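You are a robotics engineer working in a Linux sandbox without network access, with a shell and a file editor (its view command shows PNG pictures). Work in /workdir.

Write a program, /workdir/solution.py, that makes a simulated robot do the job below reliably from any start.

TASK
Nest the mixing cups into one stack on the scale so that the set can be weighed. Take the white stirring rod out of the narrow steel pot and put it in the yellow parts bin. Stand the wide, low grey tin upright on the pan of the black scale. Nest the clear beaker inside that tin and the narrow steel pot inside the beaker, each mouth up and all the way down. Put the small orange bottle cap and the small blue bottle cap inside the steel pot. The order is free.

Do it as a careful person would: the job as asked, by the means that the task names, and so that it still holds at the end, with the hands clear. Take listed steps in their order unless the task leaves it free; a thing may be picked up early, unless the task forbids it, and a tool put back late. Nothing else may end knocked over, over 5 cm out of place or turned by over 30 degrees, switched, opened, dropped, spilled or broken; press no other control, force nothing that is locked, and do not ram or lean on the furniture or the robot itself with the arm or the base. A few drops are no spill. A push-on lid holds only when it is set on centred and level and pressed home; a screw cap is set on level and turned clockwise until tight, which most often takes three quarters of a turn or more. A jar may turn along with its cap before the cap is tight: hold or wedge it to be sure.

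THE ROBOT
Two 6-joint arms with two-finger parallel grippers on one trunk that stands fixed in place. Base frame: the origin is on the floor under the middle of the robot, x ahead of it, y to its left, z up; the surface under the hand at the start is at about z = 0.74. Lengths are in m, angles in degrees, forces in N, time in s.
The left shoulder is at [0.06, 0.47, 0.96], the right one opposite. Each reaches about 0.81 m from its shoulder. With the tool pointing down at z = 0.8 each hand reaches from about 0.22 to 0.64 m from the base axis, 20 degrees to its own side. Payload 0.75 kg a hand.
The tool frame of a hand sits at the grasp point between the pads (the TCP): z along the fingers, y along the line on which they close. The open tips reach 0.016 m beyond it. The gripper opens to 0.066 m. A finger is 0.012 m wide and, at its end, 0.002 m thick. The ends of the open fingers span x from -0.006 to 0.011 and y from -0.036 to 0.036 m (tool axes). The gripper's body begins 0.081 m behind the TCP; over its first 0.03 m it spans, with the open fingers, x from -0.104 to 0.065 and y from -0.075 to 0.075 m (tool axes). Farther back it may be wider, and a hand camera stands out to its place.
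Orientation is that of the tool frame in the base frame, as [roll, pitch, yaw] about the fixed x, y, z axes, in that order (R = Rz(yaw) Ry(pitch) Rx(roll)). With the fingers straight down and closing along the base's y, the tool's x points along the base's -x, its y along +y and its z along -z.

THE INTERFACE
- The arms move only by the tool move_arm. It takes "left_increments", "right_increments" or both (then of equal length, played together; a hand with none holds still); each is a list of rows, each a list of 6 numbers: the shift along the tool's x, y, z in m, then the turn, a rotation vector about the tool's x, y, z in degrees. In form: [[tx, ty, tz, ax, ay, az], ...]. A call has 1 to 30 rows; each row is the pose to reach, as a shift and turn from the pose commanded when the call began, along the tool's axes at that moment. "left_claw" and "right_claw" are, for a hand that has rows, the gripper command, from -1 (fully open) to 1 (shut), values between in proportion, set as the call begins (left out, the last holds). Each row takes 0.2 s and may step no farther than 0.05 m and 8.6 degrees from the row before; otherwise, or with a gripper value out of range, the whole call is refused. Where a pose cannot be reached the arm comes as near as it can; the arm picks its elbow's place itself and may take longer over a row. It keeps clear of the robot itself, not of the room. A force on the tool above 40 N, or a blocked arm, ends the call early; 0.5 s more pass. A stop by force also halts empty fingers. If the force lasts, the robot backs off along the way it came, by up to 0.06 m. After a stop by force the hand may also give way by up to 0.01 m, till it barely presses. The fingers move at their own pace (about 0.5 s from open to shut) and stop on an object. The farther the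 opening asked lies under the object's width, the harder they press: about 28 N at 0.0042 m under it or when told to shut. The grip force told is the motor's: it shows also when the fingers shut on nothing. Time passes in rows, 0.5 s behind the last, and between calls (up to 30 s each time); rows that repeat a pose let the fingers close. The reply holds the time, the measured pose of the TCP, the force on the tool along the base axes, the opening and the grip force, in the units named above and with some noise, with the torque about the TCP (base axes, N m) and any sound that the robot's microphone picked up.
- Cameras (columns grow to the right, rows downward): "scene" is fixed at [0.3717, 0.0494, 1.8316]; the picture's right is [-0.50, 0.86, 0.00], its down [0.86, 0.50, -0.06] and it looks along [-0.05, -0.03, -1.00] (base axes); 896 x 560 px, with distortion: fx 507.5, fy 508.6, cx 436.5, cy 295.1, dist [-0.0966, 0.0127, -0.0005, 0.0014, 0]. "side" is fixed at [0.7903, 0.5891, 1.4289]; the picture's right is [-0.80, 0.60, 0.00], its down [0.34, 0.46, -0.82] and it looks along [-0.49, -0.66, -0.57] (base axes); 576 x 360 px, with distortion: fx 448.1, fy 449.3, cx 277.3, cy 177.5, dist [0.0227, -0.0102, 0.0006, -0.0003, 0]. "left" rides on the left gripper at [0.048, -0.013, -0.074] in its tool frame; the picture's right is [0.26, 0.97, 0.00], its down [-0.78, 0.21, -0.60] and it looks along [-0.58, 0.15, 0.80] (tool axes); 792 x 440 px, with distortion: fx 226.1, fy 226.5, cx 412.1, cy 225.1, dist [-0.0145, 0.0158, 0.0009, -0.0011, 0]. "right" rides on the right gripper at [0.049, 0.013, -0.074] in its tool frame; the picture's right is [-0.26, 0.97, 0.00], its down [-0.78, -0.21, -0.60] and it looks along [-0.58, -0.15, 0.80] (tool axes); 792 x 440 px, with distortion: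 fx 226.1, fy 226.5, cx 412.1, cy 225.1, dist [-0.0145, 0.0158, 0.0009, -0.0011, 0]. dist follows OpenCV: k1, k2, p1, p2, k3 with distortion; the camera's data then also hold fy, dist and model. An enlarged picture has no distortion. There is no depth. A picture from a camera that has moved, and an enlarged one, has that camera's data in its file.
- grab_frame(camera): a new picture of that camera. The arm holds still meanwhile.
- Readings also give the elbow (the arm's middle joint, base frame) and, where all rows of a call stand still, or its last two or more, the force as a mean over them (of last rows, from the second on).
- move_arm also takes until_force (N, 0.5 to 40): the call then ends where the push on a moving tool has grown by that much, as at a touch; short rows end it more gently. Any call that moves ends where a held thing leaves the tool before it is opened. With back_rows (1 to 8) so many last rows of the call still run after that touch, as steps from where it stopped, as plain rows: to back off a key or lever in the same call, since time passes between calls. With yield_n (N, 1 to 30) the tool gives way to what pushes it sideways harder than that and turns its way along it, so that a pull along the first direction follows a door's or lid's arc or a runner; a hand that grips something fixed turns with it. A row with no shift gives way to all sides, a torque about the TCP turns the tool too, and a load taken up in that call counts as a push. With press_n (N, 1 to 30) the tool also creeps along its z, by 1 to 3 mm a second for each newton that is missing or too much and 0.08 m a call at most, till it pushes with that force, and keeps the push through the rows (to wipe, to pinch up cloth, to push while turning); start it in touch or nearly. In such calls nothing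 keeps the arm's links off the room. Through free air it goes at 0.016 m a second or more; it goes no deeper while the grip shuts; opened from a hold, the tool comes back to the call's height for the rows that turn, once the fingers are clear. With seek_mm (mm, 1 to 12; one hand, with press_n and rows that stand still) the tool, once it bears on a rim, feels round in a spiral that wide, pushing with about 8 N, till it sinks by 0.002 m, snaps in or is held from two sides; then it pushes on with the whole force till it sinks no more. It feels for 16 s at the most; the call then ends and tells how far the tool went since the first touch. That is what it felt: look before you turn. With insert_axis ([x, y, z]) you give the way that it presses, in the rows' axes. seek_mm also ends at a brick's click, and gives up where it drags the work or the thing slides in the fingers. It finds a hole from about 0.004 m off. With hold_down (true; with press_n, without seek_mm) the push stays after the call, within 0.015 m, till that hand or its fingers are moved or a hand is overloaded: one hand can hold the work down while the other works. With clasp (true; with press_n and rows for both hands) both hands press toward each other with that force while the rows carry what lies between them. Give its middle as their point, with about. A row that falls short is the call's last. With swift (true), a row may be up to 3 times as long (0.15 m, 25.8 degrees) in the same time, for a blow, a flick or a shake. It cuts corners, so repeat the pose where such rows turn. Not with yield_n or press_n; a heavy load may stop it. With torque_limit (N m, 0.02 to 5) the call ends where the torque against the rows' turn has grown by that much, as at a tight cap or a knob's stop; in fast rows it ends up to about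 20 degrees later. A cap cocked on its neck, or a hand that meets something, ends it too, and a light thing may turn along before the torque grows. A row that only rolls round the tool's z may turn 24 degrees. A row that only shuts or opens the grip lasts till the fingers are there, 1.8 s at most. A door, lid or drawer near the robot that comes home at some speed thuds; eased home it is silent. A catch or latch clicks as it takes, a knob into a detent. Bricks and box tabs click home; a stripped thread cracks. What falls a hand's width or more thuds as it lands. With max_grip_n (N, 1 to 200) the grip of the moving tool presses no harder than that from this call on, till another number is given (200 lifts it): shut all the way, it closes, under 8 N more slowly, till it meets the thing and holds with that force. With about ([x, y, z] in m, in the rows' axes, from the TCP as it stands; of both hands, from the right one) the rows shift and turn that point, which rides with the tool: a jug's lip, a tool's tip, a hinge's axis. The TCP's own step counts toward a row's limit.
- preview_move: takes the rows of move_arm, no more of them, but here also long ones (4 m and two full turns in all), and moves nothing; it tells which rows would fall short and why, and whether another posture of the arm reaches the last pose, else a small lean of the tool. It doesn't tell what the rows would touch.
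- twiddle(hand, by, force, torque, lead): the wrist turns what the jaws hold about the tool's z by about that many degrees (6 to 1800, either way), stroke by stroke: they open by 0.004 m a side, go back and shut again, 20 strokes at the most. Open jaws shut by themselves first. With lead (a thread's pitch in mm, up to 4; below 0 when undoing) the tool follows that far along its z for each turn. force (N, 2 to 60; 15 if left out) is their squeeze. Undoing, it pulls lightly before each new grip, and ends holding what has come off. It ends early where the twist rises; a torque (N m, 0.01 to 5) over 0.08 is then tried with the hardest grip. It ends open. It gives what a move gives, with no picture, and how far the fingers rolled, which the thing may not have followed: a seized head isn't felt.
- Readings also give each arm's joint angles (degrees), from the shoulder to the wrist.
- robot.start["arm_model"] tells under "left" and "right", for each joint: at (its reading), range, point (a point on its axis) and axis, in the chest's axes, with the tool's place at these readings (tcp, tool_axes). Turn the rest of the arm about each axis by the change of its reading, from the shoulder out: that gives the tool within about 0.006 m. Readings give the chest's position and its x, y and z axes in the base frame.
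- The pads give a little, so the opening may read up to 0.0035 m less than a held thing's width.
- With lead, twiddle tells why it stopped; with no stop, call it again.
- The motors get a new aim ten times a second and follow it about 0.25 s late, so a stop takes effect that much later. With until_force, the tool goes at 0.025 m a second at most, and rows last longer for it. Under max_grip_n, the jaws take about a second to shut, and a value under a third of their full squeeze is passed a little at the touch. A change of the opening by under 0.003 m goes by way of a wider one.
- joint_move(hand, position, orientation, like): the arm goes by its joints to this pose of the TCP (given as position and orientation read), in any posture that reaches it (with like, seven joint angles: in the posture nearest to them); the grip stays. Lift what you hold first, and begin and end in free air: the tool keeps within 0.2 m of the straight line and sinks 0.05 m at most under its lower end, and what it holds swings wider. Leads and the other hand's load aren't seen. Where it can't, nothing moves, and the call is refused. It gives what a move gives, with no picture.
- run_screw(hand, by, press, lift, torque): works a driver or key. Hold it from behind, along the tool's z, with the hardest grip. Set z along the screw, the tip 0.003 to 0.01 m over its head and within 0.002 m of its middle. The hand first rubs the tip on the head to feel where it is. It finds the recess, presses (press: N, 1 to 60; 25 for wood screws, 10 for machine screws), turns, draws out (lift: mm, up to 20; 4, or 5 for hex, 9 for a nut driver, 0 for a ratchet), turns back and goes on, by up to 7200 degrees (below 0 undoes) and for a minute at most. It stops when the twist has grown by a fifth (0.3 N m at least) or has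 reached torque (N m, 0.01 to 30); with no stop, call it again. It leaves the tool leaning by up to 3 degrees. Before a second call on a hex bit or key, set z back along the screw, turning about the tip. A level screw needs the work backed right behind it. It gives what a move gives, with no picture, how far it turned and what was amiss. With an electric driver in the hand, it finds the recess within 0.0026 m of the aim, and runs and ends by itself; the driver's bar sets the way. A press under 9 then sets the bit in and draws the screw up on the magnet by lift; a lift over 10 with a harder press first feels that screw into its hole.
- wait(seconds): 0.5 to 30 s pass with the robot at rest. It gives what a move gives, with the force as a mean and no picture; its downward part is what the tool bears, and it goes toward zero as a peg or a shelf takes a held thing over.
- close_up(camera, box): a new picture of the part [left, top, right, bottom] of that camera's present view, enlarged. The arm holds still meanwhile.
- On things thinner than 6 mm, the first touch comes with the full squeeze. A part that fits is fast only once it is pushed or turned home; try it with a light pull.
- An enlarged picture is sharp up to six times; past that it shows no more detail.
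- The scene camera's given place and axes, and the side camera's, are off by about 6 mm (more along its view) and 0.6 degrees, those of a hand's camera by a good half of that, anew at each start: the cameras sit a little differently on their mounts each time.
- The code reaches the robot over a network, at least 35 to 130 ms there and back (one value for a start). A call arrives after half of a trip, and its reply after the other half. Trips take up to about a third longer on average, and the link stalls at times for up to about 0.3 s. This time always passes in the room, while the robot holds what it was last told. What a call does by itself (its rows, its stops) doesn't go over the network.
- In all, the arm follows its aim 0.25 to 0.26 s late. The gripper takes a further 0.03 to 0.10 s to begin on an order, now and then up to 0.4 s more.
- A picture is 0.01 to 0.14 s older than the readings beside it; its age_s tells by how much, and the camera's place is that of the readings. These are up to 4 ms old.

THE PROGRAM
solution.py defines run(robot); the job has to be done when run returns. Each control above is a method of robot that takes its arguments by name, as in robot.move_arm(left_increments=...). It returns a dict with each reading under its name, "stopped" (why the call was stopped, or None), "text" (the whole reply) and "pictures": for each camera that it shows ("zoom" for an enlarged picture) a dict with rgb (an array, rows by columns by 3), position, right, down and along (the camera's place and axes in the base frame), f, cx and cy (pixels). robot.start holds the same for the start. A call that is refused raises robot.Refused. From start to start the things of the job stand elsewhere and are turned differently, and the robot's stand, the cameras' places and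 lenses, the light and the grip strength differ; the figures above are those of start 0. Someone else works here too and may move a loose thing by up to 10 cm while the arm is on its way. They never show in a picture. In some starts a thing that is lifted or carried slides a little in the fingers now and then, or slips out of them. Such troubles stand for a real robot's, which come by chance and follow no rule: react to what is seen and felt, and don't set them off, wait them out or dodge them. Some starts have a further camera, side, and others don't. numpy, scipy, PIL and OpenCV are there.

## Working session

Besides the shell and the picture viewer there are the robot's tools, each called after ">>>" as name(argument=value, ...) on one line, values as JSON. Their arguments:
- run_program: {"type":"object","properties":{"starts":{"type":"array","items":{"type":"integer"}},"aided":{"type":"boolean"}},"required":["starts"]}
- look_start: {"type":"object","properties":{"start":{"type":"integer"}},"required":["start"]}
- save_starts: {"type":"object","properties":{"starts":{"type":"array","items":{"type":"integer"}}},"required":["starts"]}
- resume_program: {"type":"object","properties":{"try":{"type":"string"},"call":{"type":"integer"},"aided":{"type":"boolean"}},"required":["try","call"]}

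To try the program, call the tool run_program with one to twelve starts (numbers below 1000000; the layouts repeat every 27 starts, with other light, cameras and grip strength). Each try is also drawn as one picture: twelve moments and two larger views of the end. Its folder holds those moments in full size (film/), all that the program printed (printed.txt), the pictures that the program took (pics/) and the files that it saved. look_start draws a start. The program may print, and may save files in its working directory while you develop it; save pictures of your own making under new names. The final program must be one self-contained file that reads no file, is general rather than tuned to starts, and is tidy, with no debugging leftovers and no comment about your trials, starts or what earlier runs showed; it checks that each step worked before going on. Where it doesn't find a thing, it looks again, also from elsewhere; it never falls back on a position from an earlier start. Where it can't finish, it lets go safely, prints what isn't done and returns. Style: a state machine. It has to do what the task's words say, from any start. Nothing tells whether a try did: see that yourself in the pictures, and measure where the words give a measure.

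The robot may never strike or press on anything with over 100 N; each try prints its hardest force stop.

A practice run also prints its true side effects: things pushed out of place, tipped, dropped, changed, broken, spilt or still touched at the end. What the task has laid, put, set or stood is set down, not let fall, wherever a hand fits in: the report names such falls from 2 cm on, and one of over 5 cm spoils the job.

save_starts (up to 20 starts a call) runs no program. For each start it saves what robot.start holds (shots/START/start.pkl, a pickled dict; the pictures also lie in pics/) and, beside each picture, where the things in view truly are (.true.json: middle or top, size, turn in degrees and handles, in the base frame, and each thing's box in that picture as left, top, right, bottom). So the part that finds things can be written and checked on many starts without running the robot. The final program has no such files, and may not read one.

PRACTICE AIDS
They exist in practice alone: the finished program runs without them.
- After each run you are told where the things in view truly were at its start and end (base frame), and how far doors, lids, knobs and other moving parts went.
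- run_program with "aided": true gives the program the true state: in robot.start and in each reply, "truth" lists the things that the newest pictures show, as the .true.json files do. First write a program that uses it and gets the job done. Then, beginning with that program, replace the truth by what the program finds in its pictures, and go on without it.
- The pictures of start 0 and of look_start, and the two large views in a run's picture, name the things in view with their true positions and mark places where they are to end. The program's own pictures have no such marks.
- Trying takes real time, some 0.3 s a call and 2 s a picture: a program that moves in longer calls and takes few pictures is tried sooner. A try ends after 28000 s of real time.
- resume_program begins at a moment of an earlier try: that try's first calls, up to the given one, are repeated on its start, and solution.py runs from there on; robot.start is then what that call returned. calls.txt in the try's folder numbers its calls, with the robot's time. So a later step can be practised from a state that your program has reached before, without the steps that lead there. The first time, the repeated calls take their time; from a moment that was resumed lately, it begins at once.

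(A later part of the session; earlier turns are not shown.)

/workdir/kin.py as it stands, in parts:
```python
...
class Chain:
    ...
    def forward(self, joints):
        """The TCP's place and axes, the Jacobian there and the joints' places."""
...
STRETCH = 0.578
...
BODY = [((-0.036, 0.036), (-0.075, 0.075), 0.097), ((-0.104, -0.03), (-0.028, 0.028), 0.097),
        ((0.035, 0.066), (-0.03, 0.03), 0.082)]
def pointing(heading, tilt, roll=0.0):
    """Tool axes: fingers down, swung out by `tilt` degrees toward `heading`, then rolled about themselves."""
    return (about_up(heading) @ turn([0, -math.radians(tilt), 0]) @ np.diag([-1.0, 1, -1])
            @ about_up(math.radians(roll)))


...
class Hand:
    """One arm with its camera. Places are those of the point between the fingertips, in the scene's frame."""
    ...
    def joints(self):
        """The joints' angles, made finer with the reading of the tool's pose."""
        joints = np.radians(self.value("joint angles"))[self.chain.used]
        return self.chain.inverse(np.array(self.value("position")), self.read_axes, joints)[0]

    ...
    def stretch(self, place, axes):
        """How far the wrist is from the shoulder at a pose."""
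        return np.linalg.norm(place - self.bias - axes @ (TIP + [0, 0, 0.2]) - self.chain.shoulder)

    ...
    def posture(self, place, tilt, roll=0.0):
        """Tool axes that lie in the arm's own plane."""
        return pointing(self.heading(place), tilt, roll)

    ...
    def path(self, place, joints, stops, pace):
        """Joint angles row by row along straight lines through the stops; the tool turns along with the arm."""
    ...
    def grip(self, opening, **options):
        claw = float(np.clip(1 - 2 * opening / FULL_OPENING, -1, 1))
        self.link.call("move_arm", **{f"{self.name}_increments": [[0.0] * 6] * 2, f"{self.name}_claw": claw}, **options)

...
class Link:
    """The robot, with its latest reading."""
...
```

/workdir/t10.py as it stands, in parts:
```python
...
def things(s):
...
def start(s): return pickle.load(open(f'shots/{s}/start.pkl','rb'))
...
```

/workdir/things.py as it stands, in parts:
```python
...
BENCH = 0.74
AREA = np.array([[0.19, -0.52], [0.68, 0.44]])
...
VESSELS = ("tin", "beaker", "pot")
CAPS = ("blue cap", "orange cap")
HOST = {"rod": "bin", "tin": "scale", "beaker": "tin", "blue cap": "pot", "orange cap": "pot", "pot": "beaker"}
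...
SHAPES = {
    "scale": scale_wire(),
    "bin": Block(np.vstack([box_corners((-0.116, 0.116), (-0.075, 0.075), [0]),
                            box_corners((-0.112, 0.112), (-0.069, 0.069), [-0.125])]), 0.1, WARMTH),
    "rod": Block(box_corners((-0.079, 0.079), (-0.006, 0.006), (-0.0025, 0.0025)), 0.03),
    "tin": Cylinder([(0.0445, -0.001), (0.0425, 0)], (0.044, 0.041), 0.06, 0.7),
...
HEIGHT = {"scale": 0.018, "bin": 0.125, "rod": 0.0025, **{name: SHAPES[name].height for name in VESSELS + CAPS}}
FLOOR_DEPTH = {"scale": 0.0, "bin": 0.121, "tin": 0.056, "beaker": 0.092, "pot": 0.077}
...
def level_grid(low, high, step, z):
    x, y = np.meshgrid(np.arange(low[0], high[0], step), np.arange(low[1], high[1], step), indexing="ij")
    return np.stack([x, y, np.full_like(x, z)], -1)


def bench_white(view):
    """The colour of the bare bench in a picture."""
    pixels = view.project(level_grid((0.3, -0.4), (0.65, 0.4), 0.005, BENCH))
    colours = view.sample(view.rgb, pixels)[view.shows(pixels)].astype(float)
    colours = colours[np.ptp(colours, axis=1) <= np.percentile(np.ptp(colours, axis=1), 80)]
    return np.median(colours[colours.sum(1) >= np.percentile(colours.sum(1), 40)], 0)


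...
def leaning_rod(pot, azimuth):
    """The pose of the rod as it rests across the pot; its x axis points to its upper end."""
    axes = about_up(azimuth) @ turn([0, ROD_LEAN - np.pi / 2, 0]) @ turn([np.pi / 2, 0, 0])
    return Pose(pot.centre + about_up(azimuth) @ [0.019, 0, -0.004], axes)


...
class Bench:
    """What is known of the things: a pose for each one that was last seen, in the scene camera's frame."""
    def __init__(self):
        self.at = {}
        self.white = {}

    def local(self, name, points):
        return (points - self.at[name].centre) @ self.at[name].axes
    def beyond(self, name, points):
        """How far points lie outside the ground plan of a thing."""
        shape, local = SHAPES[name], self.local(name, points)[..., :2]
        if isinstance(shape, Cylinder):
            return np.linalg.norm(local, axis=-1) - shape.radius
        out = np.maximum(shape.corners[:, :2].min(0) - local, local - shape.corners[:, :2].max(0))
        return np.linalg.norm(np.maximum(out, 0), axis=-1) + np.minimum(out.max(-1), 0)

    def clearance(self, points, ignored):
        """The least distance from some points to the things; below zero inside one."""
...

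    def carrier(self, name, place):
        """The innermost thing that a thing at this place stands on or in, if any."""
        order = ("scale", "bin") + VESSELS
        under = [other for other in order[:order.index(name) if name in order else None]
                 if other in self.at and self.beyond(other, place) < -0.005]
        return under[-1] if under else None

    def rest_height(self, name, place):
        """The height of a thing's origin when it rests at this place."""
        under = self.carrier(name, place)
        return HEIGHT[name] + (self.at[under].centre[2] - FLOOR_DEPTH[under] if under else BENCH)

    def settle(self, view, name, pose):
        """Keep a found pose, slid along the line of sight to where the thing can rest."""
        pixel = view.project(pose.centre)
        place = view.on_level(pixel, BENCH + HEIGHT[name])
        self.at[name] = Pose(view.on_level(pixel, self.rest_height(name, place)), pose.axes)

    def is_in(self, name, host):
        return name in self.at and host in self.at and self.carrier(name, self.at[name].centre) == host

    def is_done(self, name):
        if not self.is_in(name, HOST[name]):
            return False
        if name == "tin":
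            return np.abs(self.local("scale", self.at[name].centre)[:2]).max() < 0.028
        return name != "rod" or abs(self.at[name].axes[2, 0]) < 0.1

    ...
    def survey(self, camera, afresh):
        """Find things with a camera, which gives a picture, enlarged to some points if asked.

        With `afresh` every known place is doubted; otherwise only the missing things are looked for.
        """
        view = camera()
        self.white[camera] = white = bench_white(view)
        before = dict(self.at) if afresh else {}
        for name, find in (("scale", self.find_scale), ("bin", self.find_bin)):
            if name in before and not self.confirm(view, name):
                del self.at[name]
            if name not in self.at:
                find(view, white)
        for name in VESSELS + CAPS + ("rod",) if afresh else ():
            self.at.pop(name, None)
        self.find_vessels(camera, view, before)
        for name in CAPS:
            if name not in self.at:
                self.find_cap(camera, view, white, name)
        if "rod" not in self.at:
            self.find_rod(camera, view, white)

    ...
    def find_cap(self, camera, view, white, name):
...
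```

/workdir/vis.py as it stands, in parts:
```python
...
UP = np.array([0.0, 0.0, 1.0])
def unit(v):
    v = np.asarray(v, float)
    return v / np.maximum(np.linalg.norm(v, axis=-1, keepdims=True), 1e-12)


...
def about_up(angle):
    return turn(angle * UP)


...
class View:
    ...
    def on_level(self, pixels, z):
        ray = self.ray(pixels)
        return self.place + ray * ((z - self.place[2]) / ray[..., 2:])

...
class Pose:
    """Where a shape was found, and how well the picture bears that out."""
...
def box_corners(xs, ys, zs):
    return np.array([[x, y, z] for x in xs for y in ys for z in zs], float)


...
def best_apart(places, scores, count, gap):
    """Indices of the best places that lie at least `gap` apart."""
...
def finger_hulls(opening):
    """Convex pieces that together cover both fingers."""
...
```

```bash
cd /workdir; python - <<'E'
s=open('things.py').read()
s=s.replace('''        self.at = {}
        self.white = {}
''','''        self.at = {}
        self.potted = set()
        self.ground = np.empty((0, 2), np.float32)
''')
s=s.replace('''        self.white[camera] = white = bench_white(view)
''','''        white = bench_white(view)
''')
s=s.replace('''            if name not in self.at:
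                self.find_cap(camera, view, white, name)
''','''            if name not in self.at:
                self.find_cap(camera, view, white, name)
            if name in self.at and not self.is_in(name, "pot"):
                self.potted.discard(name)
            elif name in self.potted and "pot" in self.at:
                self.at[name] = Pose(self.at["pot"].centre - (FLOOR_DEPTH["pot"] - HEIGHT[name]) * UP)
''')
s=s.replace('''        self.at[name] = Pose(view.on_level(pixel, self.rest_height(name, place)), pose.axes)
''','''        self.at[name] = Pose(view.on_level(pixel, self.rest_height(name, place)), pose.axes)
        plan = np.float32(self.at[name].points(SHAPES[name].corners)[:, :2])
        self.ground = cv2.convexHull(np.vstack([self.ground, plan]))[:, 0]
''')
s=s.replace('''    def carrier(self, name, place):''','''    def outside(self, points):
        """How far points lie outside the part of the bench that the things have stood on."""
        sides = np.roll(self.ground, -1, 0) - self.ground
        normals = unit(np.c_[sides[:, 1], -sides[:, 0]])
        return ((points[..., None, :2] - self.ground) * normals).sum(-1).max(-1)

    def carrier(self, name, place):''')
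open('things.py','w').write(s)
E
cat > plan.py <<'E'
from things import *
from collections import namedtuple

# How a thing is gripped: the opening before, the fingers' distance from its axis, their depth under its top,
# the widths that show a good hold, and the opening that lets it go.
Grip = namedtuple("Grip", "opening wall depth widths release")
GRIPS = {
    "rod": Grip(0.04, 0.0, 0.007, (0.001, 0.014), 0.02),
    "tin": Grip(0.034, 0.0432, 0.015, (0.0005, 0.008), 0.012),
    "beaker": Grip(0.034, 0.0345, 0.015, (0.0005, 0.008), 0.012),
    "pot": Grip(0.03, 0.03, 0.011, (0.0005, 0.008), 0.009),
    **{cap: Grip(0.056, 0.0, 0.009, (0.032, 0.039), 0.04) for cap in CAPS},
}
HOVER = 0.01


def gripper_points(opening):
    """Points all over the underside of a gripper, from between its tips."""
    body = [box_corners(np.linspace(*xs, 4), np.linspace(*ys, 7), [-back]) for xs, ys, back in BODY]
    hulls = finger_hulls(opening)
    blades = [hull[:4] + part * (hull[4:8] - hull[:4]) for hull in hulls[::2] for part in (0.25, 0.5, 0.75)]
    return np.vstack(body + hulls + blades)


def tilt_cost(tilt):
    return max(tilt - 12, 0) ** 2 / 100 + max(12 - tilt, 0) / 30


def ceiling(hand, place, axes):
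    """The point over a place from which a hand comes down to it: as high as it easily reaches."""
    lifts = [lift for lift in np.arange(0, 1.04 - place[2], 0.01) if hand.stretch(place + lift * UP, axes) < STRETCH - 0.01]
    return place + max(lifts, default=0) * UP


class Transfer:
    """One way to take a round thing somewhere: the hand, its tilt and yaw, and the side of the wall it pinches."""

    def __init__(self, bench, name, host, target, hand, tilt, yaw, side):
        self.bench, self.name, self.host, self.target = bench, name, host, target
        self.hand, self.tilt, self.yaw, self.side = hand, tilt, math.radians(yaw), side
        self.grip, self.source = GRIPS[name], bench.at[name]
        self.key = name, hand.name, yaw, side

    def attitude(self, tip):
        return pointing(self.hand.heading(tip) + self.yaw, self.tilt)

    def pose(self, top):
        """The tool's pose when the thing's top is at a place."""
        offset = [0.6 * self.grip.depth * math.tan(math.radians(self.tilt)), self.side * self.grip.wall, -self.grip.depth]
        tip = top
        for _ in range(3):
            tip = top + about_up(self.hand.heading(tip) + self.yaw) @ offset
        return tip, self.attitude(tip)

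    def pick_pose(self):
        return self.pose(self.source.centre)

    def look_pose(self):
        tip, axes = self.pose(self.source.centre + (self.grip.depth + 0.06) * UP)
        tip = tip + 0.02 * unit(axes[:, 0] * [1, 1, 0])
        return tip, self.attitude(tip)

    def near_pose(self):
        return self.pose(self.source.centre + (self.grip.depth + 0.015) * UP)

    def hover(self):
        """Where the thing's top is just before it goes down."""
        mouth = self.bench.at[self.host].centre[2] if self.host else self.target[2] - HEIGHT[self.name]
        return np.r_[self.target[:2], mouth + HEIGHT[self.name] + HOVER]

    def beside(self):
        """Where the thing waits, on the side it comes from, while the camera looks past it at its host."""
        if self.host not in VESSELS:
            return self.hover()
        across = self.attitude(self.target)[:, 1]
        widest = "tin" if self.bench.is_in(self.host, "tin") else self.host
        gap = SHAPES[widest].radius + SHAPES[self.name].radius + 0.016
        return self.hover() + gap * math.copysign(1, (self.source.centre - self.target) @ across) * across

    def stops(self):
        return [self.look_pose(), self.pick_pose(), self.pose(self.beside()), self.pose(self.hover()), self.pose(self.target)]

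    def posture_cost(self):
        usual_side = 1 if self.hand.name == "right" else -1
        return tilt_cost(self.tilt) + 4 * abs(self.yaw) + 0.6 * (self.side == -usual_side)

    def cost(self):
        """How awkward this way is: posture, nearness to other things and reach over unknown ground."""
        stops, cost = self.stops(), self.posture_cost()
        if max(self.hand.stretch(*stop) for stop in stops) > STRETCH:
            return math.inf
        for (tip, axes), opening, ignored in ((stops[1], self.grip.opening, self.ignored_at_pick()),
                                              (stops[-1], self.grip.release, (self.name, self.host) + CAPS)):
            points = tip + gripper_points(opening) @ axes.T
            cost += 400 * max(0.016 - self.bench.clearance(points, ignored), 0)
            cost += 12 * max(self.bench.outside(points[points[:, 0] > tip[0] - 0.03]).max(), 0)
        return cost

    def ignored_at_pick(self):
        return self.name, self.bench.carrier(self.name, self.source.centre)

    def is_possible(self):
        try:
            self.hand.path(self.hand.tip, self.hand.joints(), self.stops(), 0.06)
        except Blocked:
            return False
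        return True


class RodTransfer(Transfer):
    """One way to take the rod by an end and lay it in the bin, its free end first."""

    SLOPE = 15

    def __init__(self, bench, hand, end, roll, heading):
        self.bench, self.name, self.host, self.hand = bench, "rod", "bin", hand
        self.grip, self.source = GRIPS["rod"], bench.at["rod"]
        self.along, self.roll = end * self.source.axes[:, 0], roll
        self.azimuth = math.atan2(self.along[1], self.along[0])
        self.tilt = math.degrees(math.asin(self.along[2])) - self.SLOPE
        self.heading = heading + math.atan2(*bench.at["bin"].axes[1::-1, 0])
        self.skewness = abs(math.sin(heading))
        self.leans = bench.is_in("rod", "pot")
        self.key = "rod", hand.name, end, roll

    def pick_pose(self):
        axes = pointing(self.azimuth, self.tilt, self.roll)
        return self.source.centre + 0.062 * self.along + (self.grip.depth if self.leans else 0) * axes[:, 2], axes

    def look_pose(self):
        tip, axes = self.pick_pose()
        if self.leans:
            return tip - 0.06 * unit(self.along * [1, 1, 0]) + 0.04 * UP, pointing(self.azimuth, 22, self.roll)
        return tip + 0.07 * UP, axes

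    def near_pose(self):
        tip, axes = self.pick_pose()
        return tip - 0.03 * axes[:, 2], axes

    def lifted_pose(self):
        tip, axes = self.pick_pose()
        return tip + (0.021 * unit(self.along * [1, 1, 0]) + 0.095 * UP if self.leans else 0.04 * UP), axes

    def lay_pose(self, lift=0.0):
        """Upright in the bin, as deep as the gripper's body clears its rim."""
        tip = self.bench.at["bin"].centre + about_up(self.heading) @ [0.056, 0, lift - 0.088]
        return tip, pointing(self.heading, 0, self.roll)

    def stops(self):
        return [self.look_pose(), self.pick_pose(), self.lifted_pose(), self.lay_pose(0.155), self.lay_pose()]

    def posture_cost(self):
        yaws = [(heading + math.radians(self.roll) - self.hand.heading(tip) + np.pi) % (2 * np.pi) - np.pi
                for heading, (tip, _) in ((self.azimuth, self.pick_pose()), (self.heading, self.lay_pose()))]
        return 0.3 * abs(yaws[0]) + 0.3 * abs(yaws[1] - yaws[0]) + self.skewness + self.roll / 90


class Planner:
    """Chooses the next transfer."""

    ORDER = ("rod", "tin", "beaker") + CAPS + ("pot",)
    RELAY_COST = 2.5

    def __init__(self, bench, hands):
        self.bench, self.hands = bench, hands
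        self.failures = Counter()

    def tries_left(self, name):
        return sum(count for key, count in self.failures.items() if key[0] == name) < 6

    def is_ready(self, name):
        """Whether a thing is to be moved, and everything that must come before that has been done."""
        bench = self.bench
        if name not in bench.at or HOST[name] not in bench.at or bench.is_done(name) or not self.tries_left(name):
            return False
        if name == "beaker":
            return bench.is_done("tin")
        if name == "pot":
            return bench.is_done("beaker") and not bench.is_in("rod", "pot")
        return name not in CAPS or not bench.is_in("rod", "pot")

    def next(self):
        for name in filter(self.is_ready, self.ORDER):
            transfer = self.best(self.rod_ways())[1] if name == "rod" else self.round_transfer(name)
            if transfer:
                return transfer
        return None

    def best(self, ways):
        """The cheapest way that the arm can follow, with its cost."""
        priced = sorted(((way.cost() + 1.2 * self.failures[way.key], way) for way in ways), key=lambda pair: pair[0])
        return next((pair for pair in priced[:40] if pair[0] < 30 and pair[1].is_possible()), (math.inf, None))

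    def rod_ways(self):
        ends = (1,) if self.bench.is_in("rod", "pot") else (1, -1)
        return [RodTransfer(self.bench, hand, end, roll, math.radians(half + off)) for hand in self.hands
                for end in ends for roll in (0, 180) for half in (0, 180) for off in (-30, -15, 0, 15, 30)]

    def ways(self, name, host, target):
        return [Transfer(self.bench, name, host, target, hand, tilt, yaw, side) for hand in self.hands
                for tilt in range(0, 41, 2) for yaw in (0, -15, 15, -30, 30) for side in ((0,) if name in CAPS else (1, -1))]

    def target(self, name):
        """Where a thing's top is when it is let go at its host."""
        top = self.bench.at[HOST[name]].centre
        if name in CAPS:
            return top + (GRIPS[name].depth - 0.007) * UP
        if name == "tin":
            toward = min(((hand.chain.shoulder + hand.bias - top) * [1, 1, 0] for hand in self.hands),
                         key=lambda way: np.linalg.norm(top + way - self.bench.at[name].centre))
            top = top + unit(toward) * np.clip(np.linalg.norm(toward) - 0.61, 0, 0.014)
        return top + (HEIGHT[name] - FLOOR_DEPTH[HOST[name]]) * UP

    def round_transfer(self, name):
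        """Straight to the host, or first to a spot of the bench from which that is much easier."""
        host, target, source = HOST[name], self.target(name), self.bench.at[name]
        cost, choice = self.best(self.ways(name, host, target))
        for spot in self.spots(name, target)[:4] if cost > self.RELAY_COST + 1.5 else ():
            first_cost, first = self.best(self.ways(name, None, spot))
            self.bench.at[name] = Pose(spot)
            total = first_cost + self.best(self.ways(name, host, target))[0] + self.RELAY_COST
            self.bench.at[name] = source
            if total < cost:
                cost, choice = total, first
        return choice

    def spots(self, name, target):
        """Free places on the bench for a thing, those first that need the least reach on its way to a target."""
        bench, radius = self.bench, SHAPES[name].radius
        grid = level_grid(*AREA, 0.01, BENCH + HEIGHT[name]).reshape(-1, 3)
        gaps = np.min([bench.beyond(other, grid) - radius - (0.02 if other == "scale" else 0.04)
                       for other in bench.at if other != name and not bench.is_in(other, name)], 0)
        grid = grid[(gaps > 0) & (bench.outside(grid) < -radius)]

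        def strain(end):
            reach = [np.maximum(*(np.linalg.norm((place - hand.chain.shoulder - hand.bias)[..., :2], axis=-1)
                                  for place in (grid, end))) for hand in self.hands]
            return np.maximum(np.min(reach, 0) - 0.58, 0) ** 2

        merit = -strain(bench.at[name].centre) - strain(target) - 0.004 * np.linalg.norm(grid - bench.at[name].centre, axis=1)
        return [grid[index] for index in best_apart(grid, merit, 8, 0.03)] if len(grid) else []
E
sed -i 's/from collections import namedtuple/from collections import Counter, namedtuple/' plan.py
cat > t18.py <<'E'
from t10 import *
from plan import *
import sys,time
class R: pass
def world(s):
    r=R(); r.start=start(s); L=Link(r); hands=[Hand(L,'left'),Hand(L,'right')]; th=things(s); B=Bench(); v=L.lens['scene']
    for h,sg in zip(hands,(1,-1)):
        p=np.array([.27,sg*.39,1.08]); q=h.path(h.tip,h.joints(),[(p,h.posture(p,0))],.04)[-1]; at,A,_,_=h.chain.forward(q)
        L.reading=dict(L.reading); L.reading[h.name+'_position']=at; L.reading[h.name+'_orientation']=Rotation.from_matrix(A).as_euler('xyz',degrees=True)
        j=np.zeros(7); j[h.chain.used]=np.degrees(q); L.reading[h.name+'_joint angles']=j; h.goal=p,A
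    for n,k in {'scale':'bench scale pan','bin':'repair kit bin','tin':'scrap tin','beaker':'lab beaker','pot':'stirrer pot','blue cap':'blue','orange cap':'orange'}.items():
        t=th[k]; B.settle(v,n,Pose(np.r_[(t.get('centre') or t['top'])[:2],BENCH+HEIGHT[n]],about_up(math.radians(t['yaw']+90))))
    B.at['rod']=leaning_rod(B.at['pot'],-np.pi/2); return B,hands
if __name__=='__main__':
  for s in range(int(sys.argv[1]),int(sys.argv[2])):
    B,hands=world(s); P=Planner(B,hands); o='%2d'%s; t0=time.time()
    for i in range(10):
        t=P.next()
        if not t: break
        if t.name=='rod':
            o+=' rod %s h%.0f c%.1f'%(t.hand.name[0],np.degrees(t.heading),t.cost()); B.at['rod']=Pose(B.at['bin'].centre-.1185*UP,B.at['bin'].axes)
        else:
            o+=' | %s%s %s t%d%s%s c%.1f'%(t.name[:3],'' if t.host else '>%.2f,%.2f'%tuple(t.target[:2]),t.hand.name[0],t.tilt,' y%.0f'%np.degrees(t.yaw) if t.yaw else '','+' if t.side>0 else '-' if t.side else '',t.cost())
            d=t.target-B.at[t.name].centre; B.at[t.name]=Pose(t.target-(.06*UP if t.name in CAPS and t.host else 0))
            if t.name=='pot':
                for c in CAPS: B.at[c]=Pose(B.at[c].centre+d)
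    print(o,'%.0fs'%(time.time()-t0),[n for n in HOST if not B.is_done(n)] or '',flush=True)
E
(python t18.py 0 14 > /tmp/a.txt 2>&1 &) ; python t18.py 14 27 > /tmp/b.txt 2>&1; sleep 15; cat /tmp/a.txt /tmp/b.txt
```

```text
 0 rod l h269 c0.4 | tin r t12+ c0.3 | bea r t12+ c0.3 | blu l t20 c1.1 | ora l t8 c0.6 | pot r t20+ c1.7 1s 
 1 rod l h270 c0.5 | tin r t24+ c1.8 | bea r t30+ c3.6 | blu l t12 c0.3 | ora l t10 c0.5 | pot l t26 y-15- c4.6 3s 
 2 rod l h253 c0.5 | tin r t14+ c0.3 | bea r t22+ c1.0 | blu l t14 c0.7 | ora l t12 c1.0 | pot>0.35,0.09 l t12- c0.8 | pot r t24+ c2.5 3s 
 3 rod l h95 c1.7 | tin r t26+ c2.4 | bea r t34+ c5.1 | blu l t18 c0.8 | ora l t10 c0.5 | pot>0.40,0.10 l t14- c0.6 | pot r t34+ c6.2 6s 
 4 rod l h-85 c0.4 | tin r t22+ c1.4 | bea r t28+ c3.1 | blu l t12 c0.3 | ora l t10 c0.6 | pot l t30- c4.7 3s 
 5 rod l h249 c0.6 | tin r t18+ c0.9 | bea r t26+ c2.5 | blu l t14 c0.4 | ora l t12 c0.5 | pot l t16- c1.2 1s 
 6 rod l h90 c1.7 | tin r t12+ c0.4 | bea r t20+ c0.9 | blu l t16 c0.6 | ora l t12 c0.6 | pot>0.35,0.08 l t12- c0.8 | pot r t22+ c2.0 3s 
 7 rod l h263 c0.5 | tin r t24+ c1.8 | bea r t32+ c4.4 | blu l t12 c0.5 | ora l t10 c0.5 | pot l t28- c4.0 2s 
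 8 rod l h173 c0.9 | tin r t16+ c0.4 | bea r t22+ c1.3 | blu r t30 c3.4 | ora l t10 c0.3 | pot r t28+ c3.8 1s 
 9 rod l h266 c0.5 | tin r t16+ c0.4 | bea r t24+ c1.4 | blu l t12 c0.5 | ora l t10 c0.6 | pot l t36- c7.4 2s 
10 rod l h251 c0.9 | tin r t14+ c0.3 | bea r t20+ c0.7 | blu l t12 c0.6 | ora l t12 c0.6 | pot>0.34,0.11 l t12- c0.8 | pot r t22+ c2.0 3s 
11 rod l h280 c0.3 | tin r t12+ c0.2 | bea r t12+ c0.4 | blu r t12 c0.3 | ora r t12 c0.2 | pot r t8+ c0.8 1s 
12 rod l h107 c1.7 | tin r t12+ c0.2 | bea r t18+ c0.5 | blu l t26 c2.4 | ora l t12 c0.4 | pot r t26+ c3.2 1s 
13 rod l h90 c1.7 | tin r t12+ c0.2 | bea r t20+ c0.7 | blu l t16 c0.7 | ora l t12 c0.6 | pot>0.35,0.08 l t12- c0.8 | pot r t20+ c1.6 3s 
14 rod l h-94 c0.5 | tin r t24+ c1.8 | bea r t32+ c4.5 | blu l t16 c0.5 | ora l t10 y30 c2.5 | pot l t28- c3.9 3s 
15 rod l h175 c0.8 | tin r t12+ c0.2 | bea r t14+ c0.5 | blu l t20 c1.3 | ora l t6 c0.5 | pot r t20+ c1.6 1s 
16 rod l h268 c0.4 | tin>0.38,-0.10 r t14+ c0.3 | tin l t22- c1.0 | bea>0.36,-0.10 r t12+ c0.1 | bea l t22- c1.0 | blu l t20 c1.0 | ora l t12 y30 c2.5 | pot l t24- c2.6 5s 
17 rod l h-14 c0.8 | tin r t12+ c0.2 | bea r t18+ c0.4 | blu l t24 c1.7 | ora l t12 c0.3 | pot r t26+ c3.1 1s 
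18 rod l h240 c1.1 | tin r t12+ c0.2 | bea r t12+ c0.4 | blu r t14 c0.5 | ora r t14 c0.4 | pot r t12+ c1.1 1s 
19 rod l h275 c0.4 | tin r t14+ c0.3 | bea r t22+ c1.0 | blu l t12 c0.5 | ora l t12 c0.5 | pot l t20- c1.8 1s 
20 rod l h-80 c0.4 | tin r t12+ c0.4 | bea r t18+ c0.8 | blu l t12 c0.3 | ora l t12 c0.4 | pot l t24- c2.8 1s 
21 rod l h255 c0.9 | tin r t22+ c1.4 | bea r t28+ c3.0 | blu l t12 c0.4 | ora l t10 c0.7 | pot l t28 y-15- c5.3 3s 
22 rod l h258 c0.8 | tin r t12+ c0.2 | bea r t16+ c0.5 | blu l t22 c1.6 | ora l t12 c0.6 | pot r t24+ c2.7 1s 
23 rod l h255 c0.8 | tin r t14+ c0.3 | bea r t22+ c1.4 | blu l t12 c0.4 | ora l t10 c0.6 | pot>0.32,-0.05 l t12- c0.8 | pot r t24+ c2.5 3s 
24 rod l h-125 c1.1 | tin r t22+ c1.4 | bea r t30+ c3.6 | blu l t24 c1.8 | ora l t12 c0.9 | pot r t38 y15+ c9.4 2s 
25 rod l h270 c0.3 | tin r t12+ c0.2 | bea r t12+ c0.1 | blu l t20 c1.2 | ora l t10 y15 c1.7 | pot r t20+ c1.7 1s 
26 rod l h91 c2.0 | tin r t24+ c1.8 | bea r t30+ c3.2 | blu l t20 c1.2 | ora l t10 c0.5 | pot>0.40,-0.15 l t40- c8.7 | pot r t32+ c5.3 4s 
```

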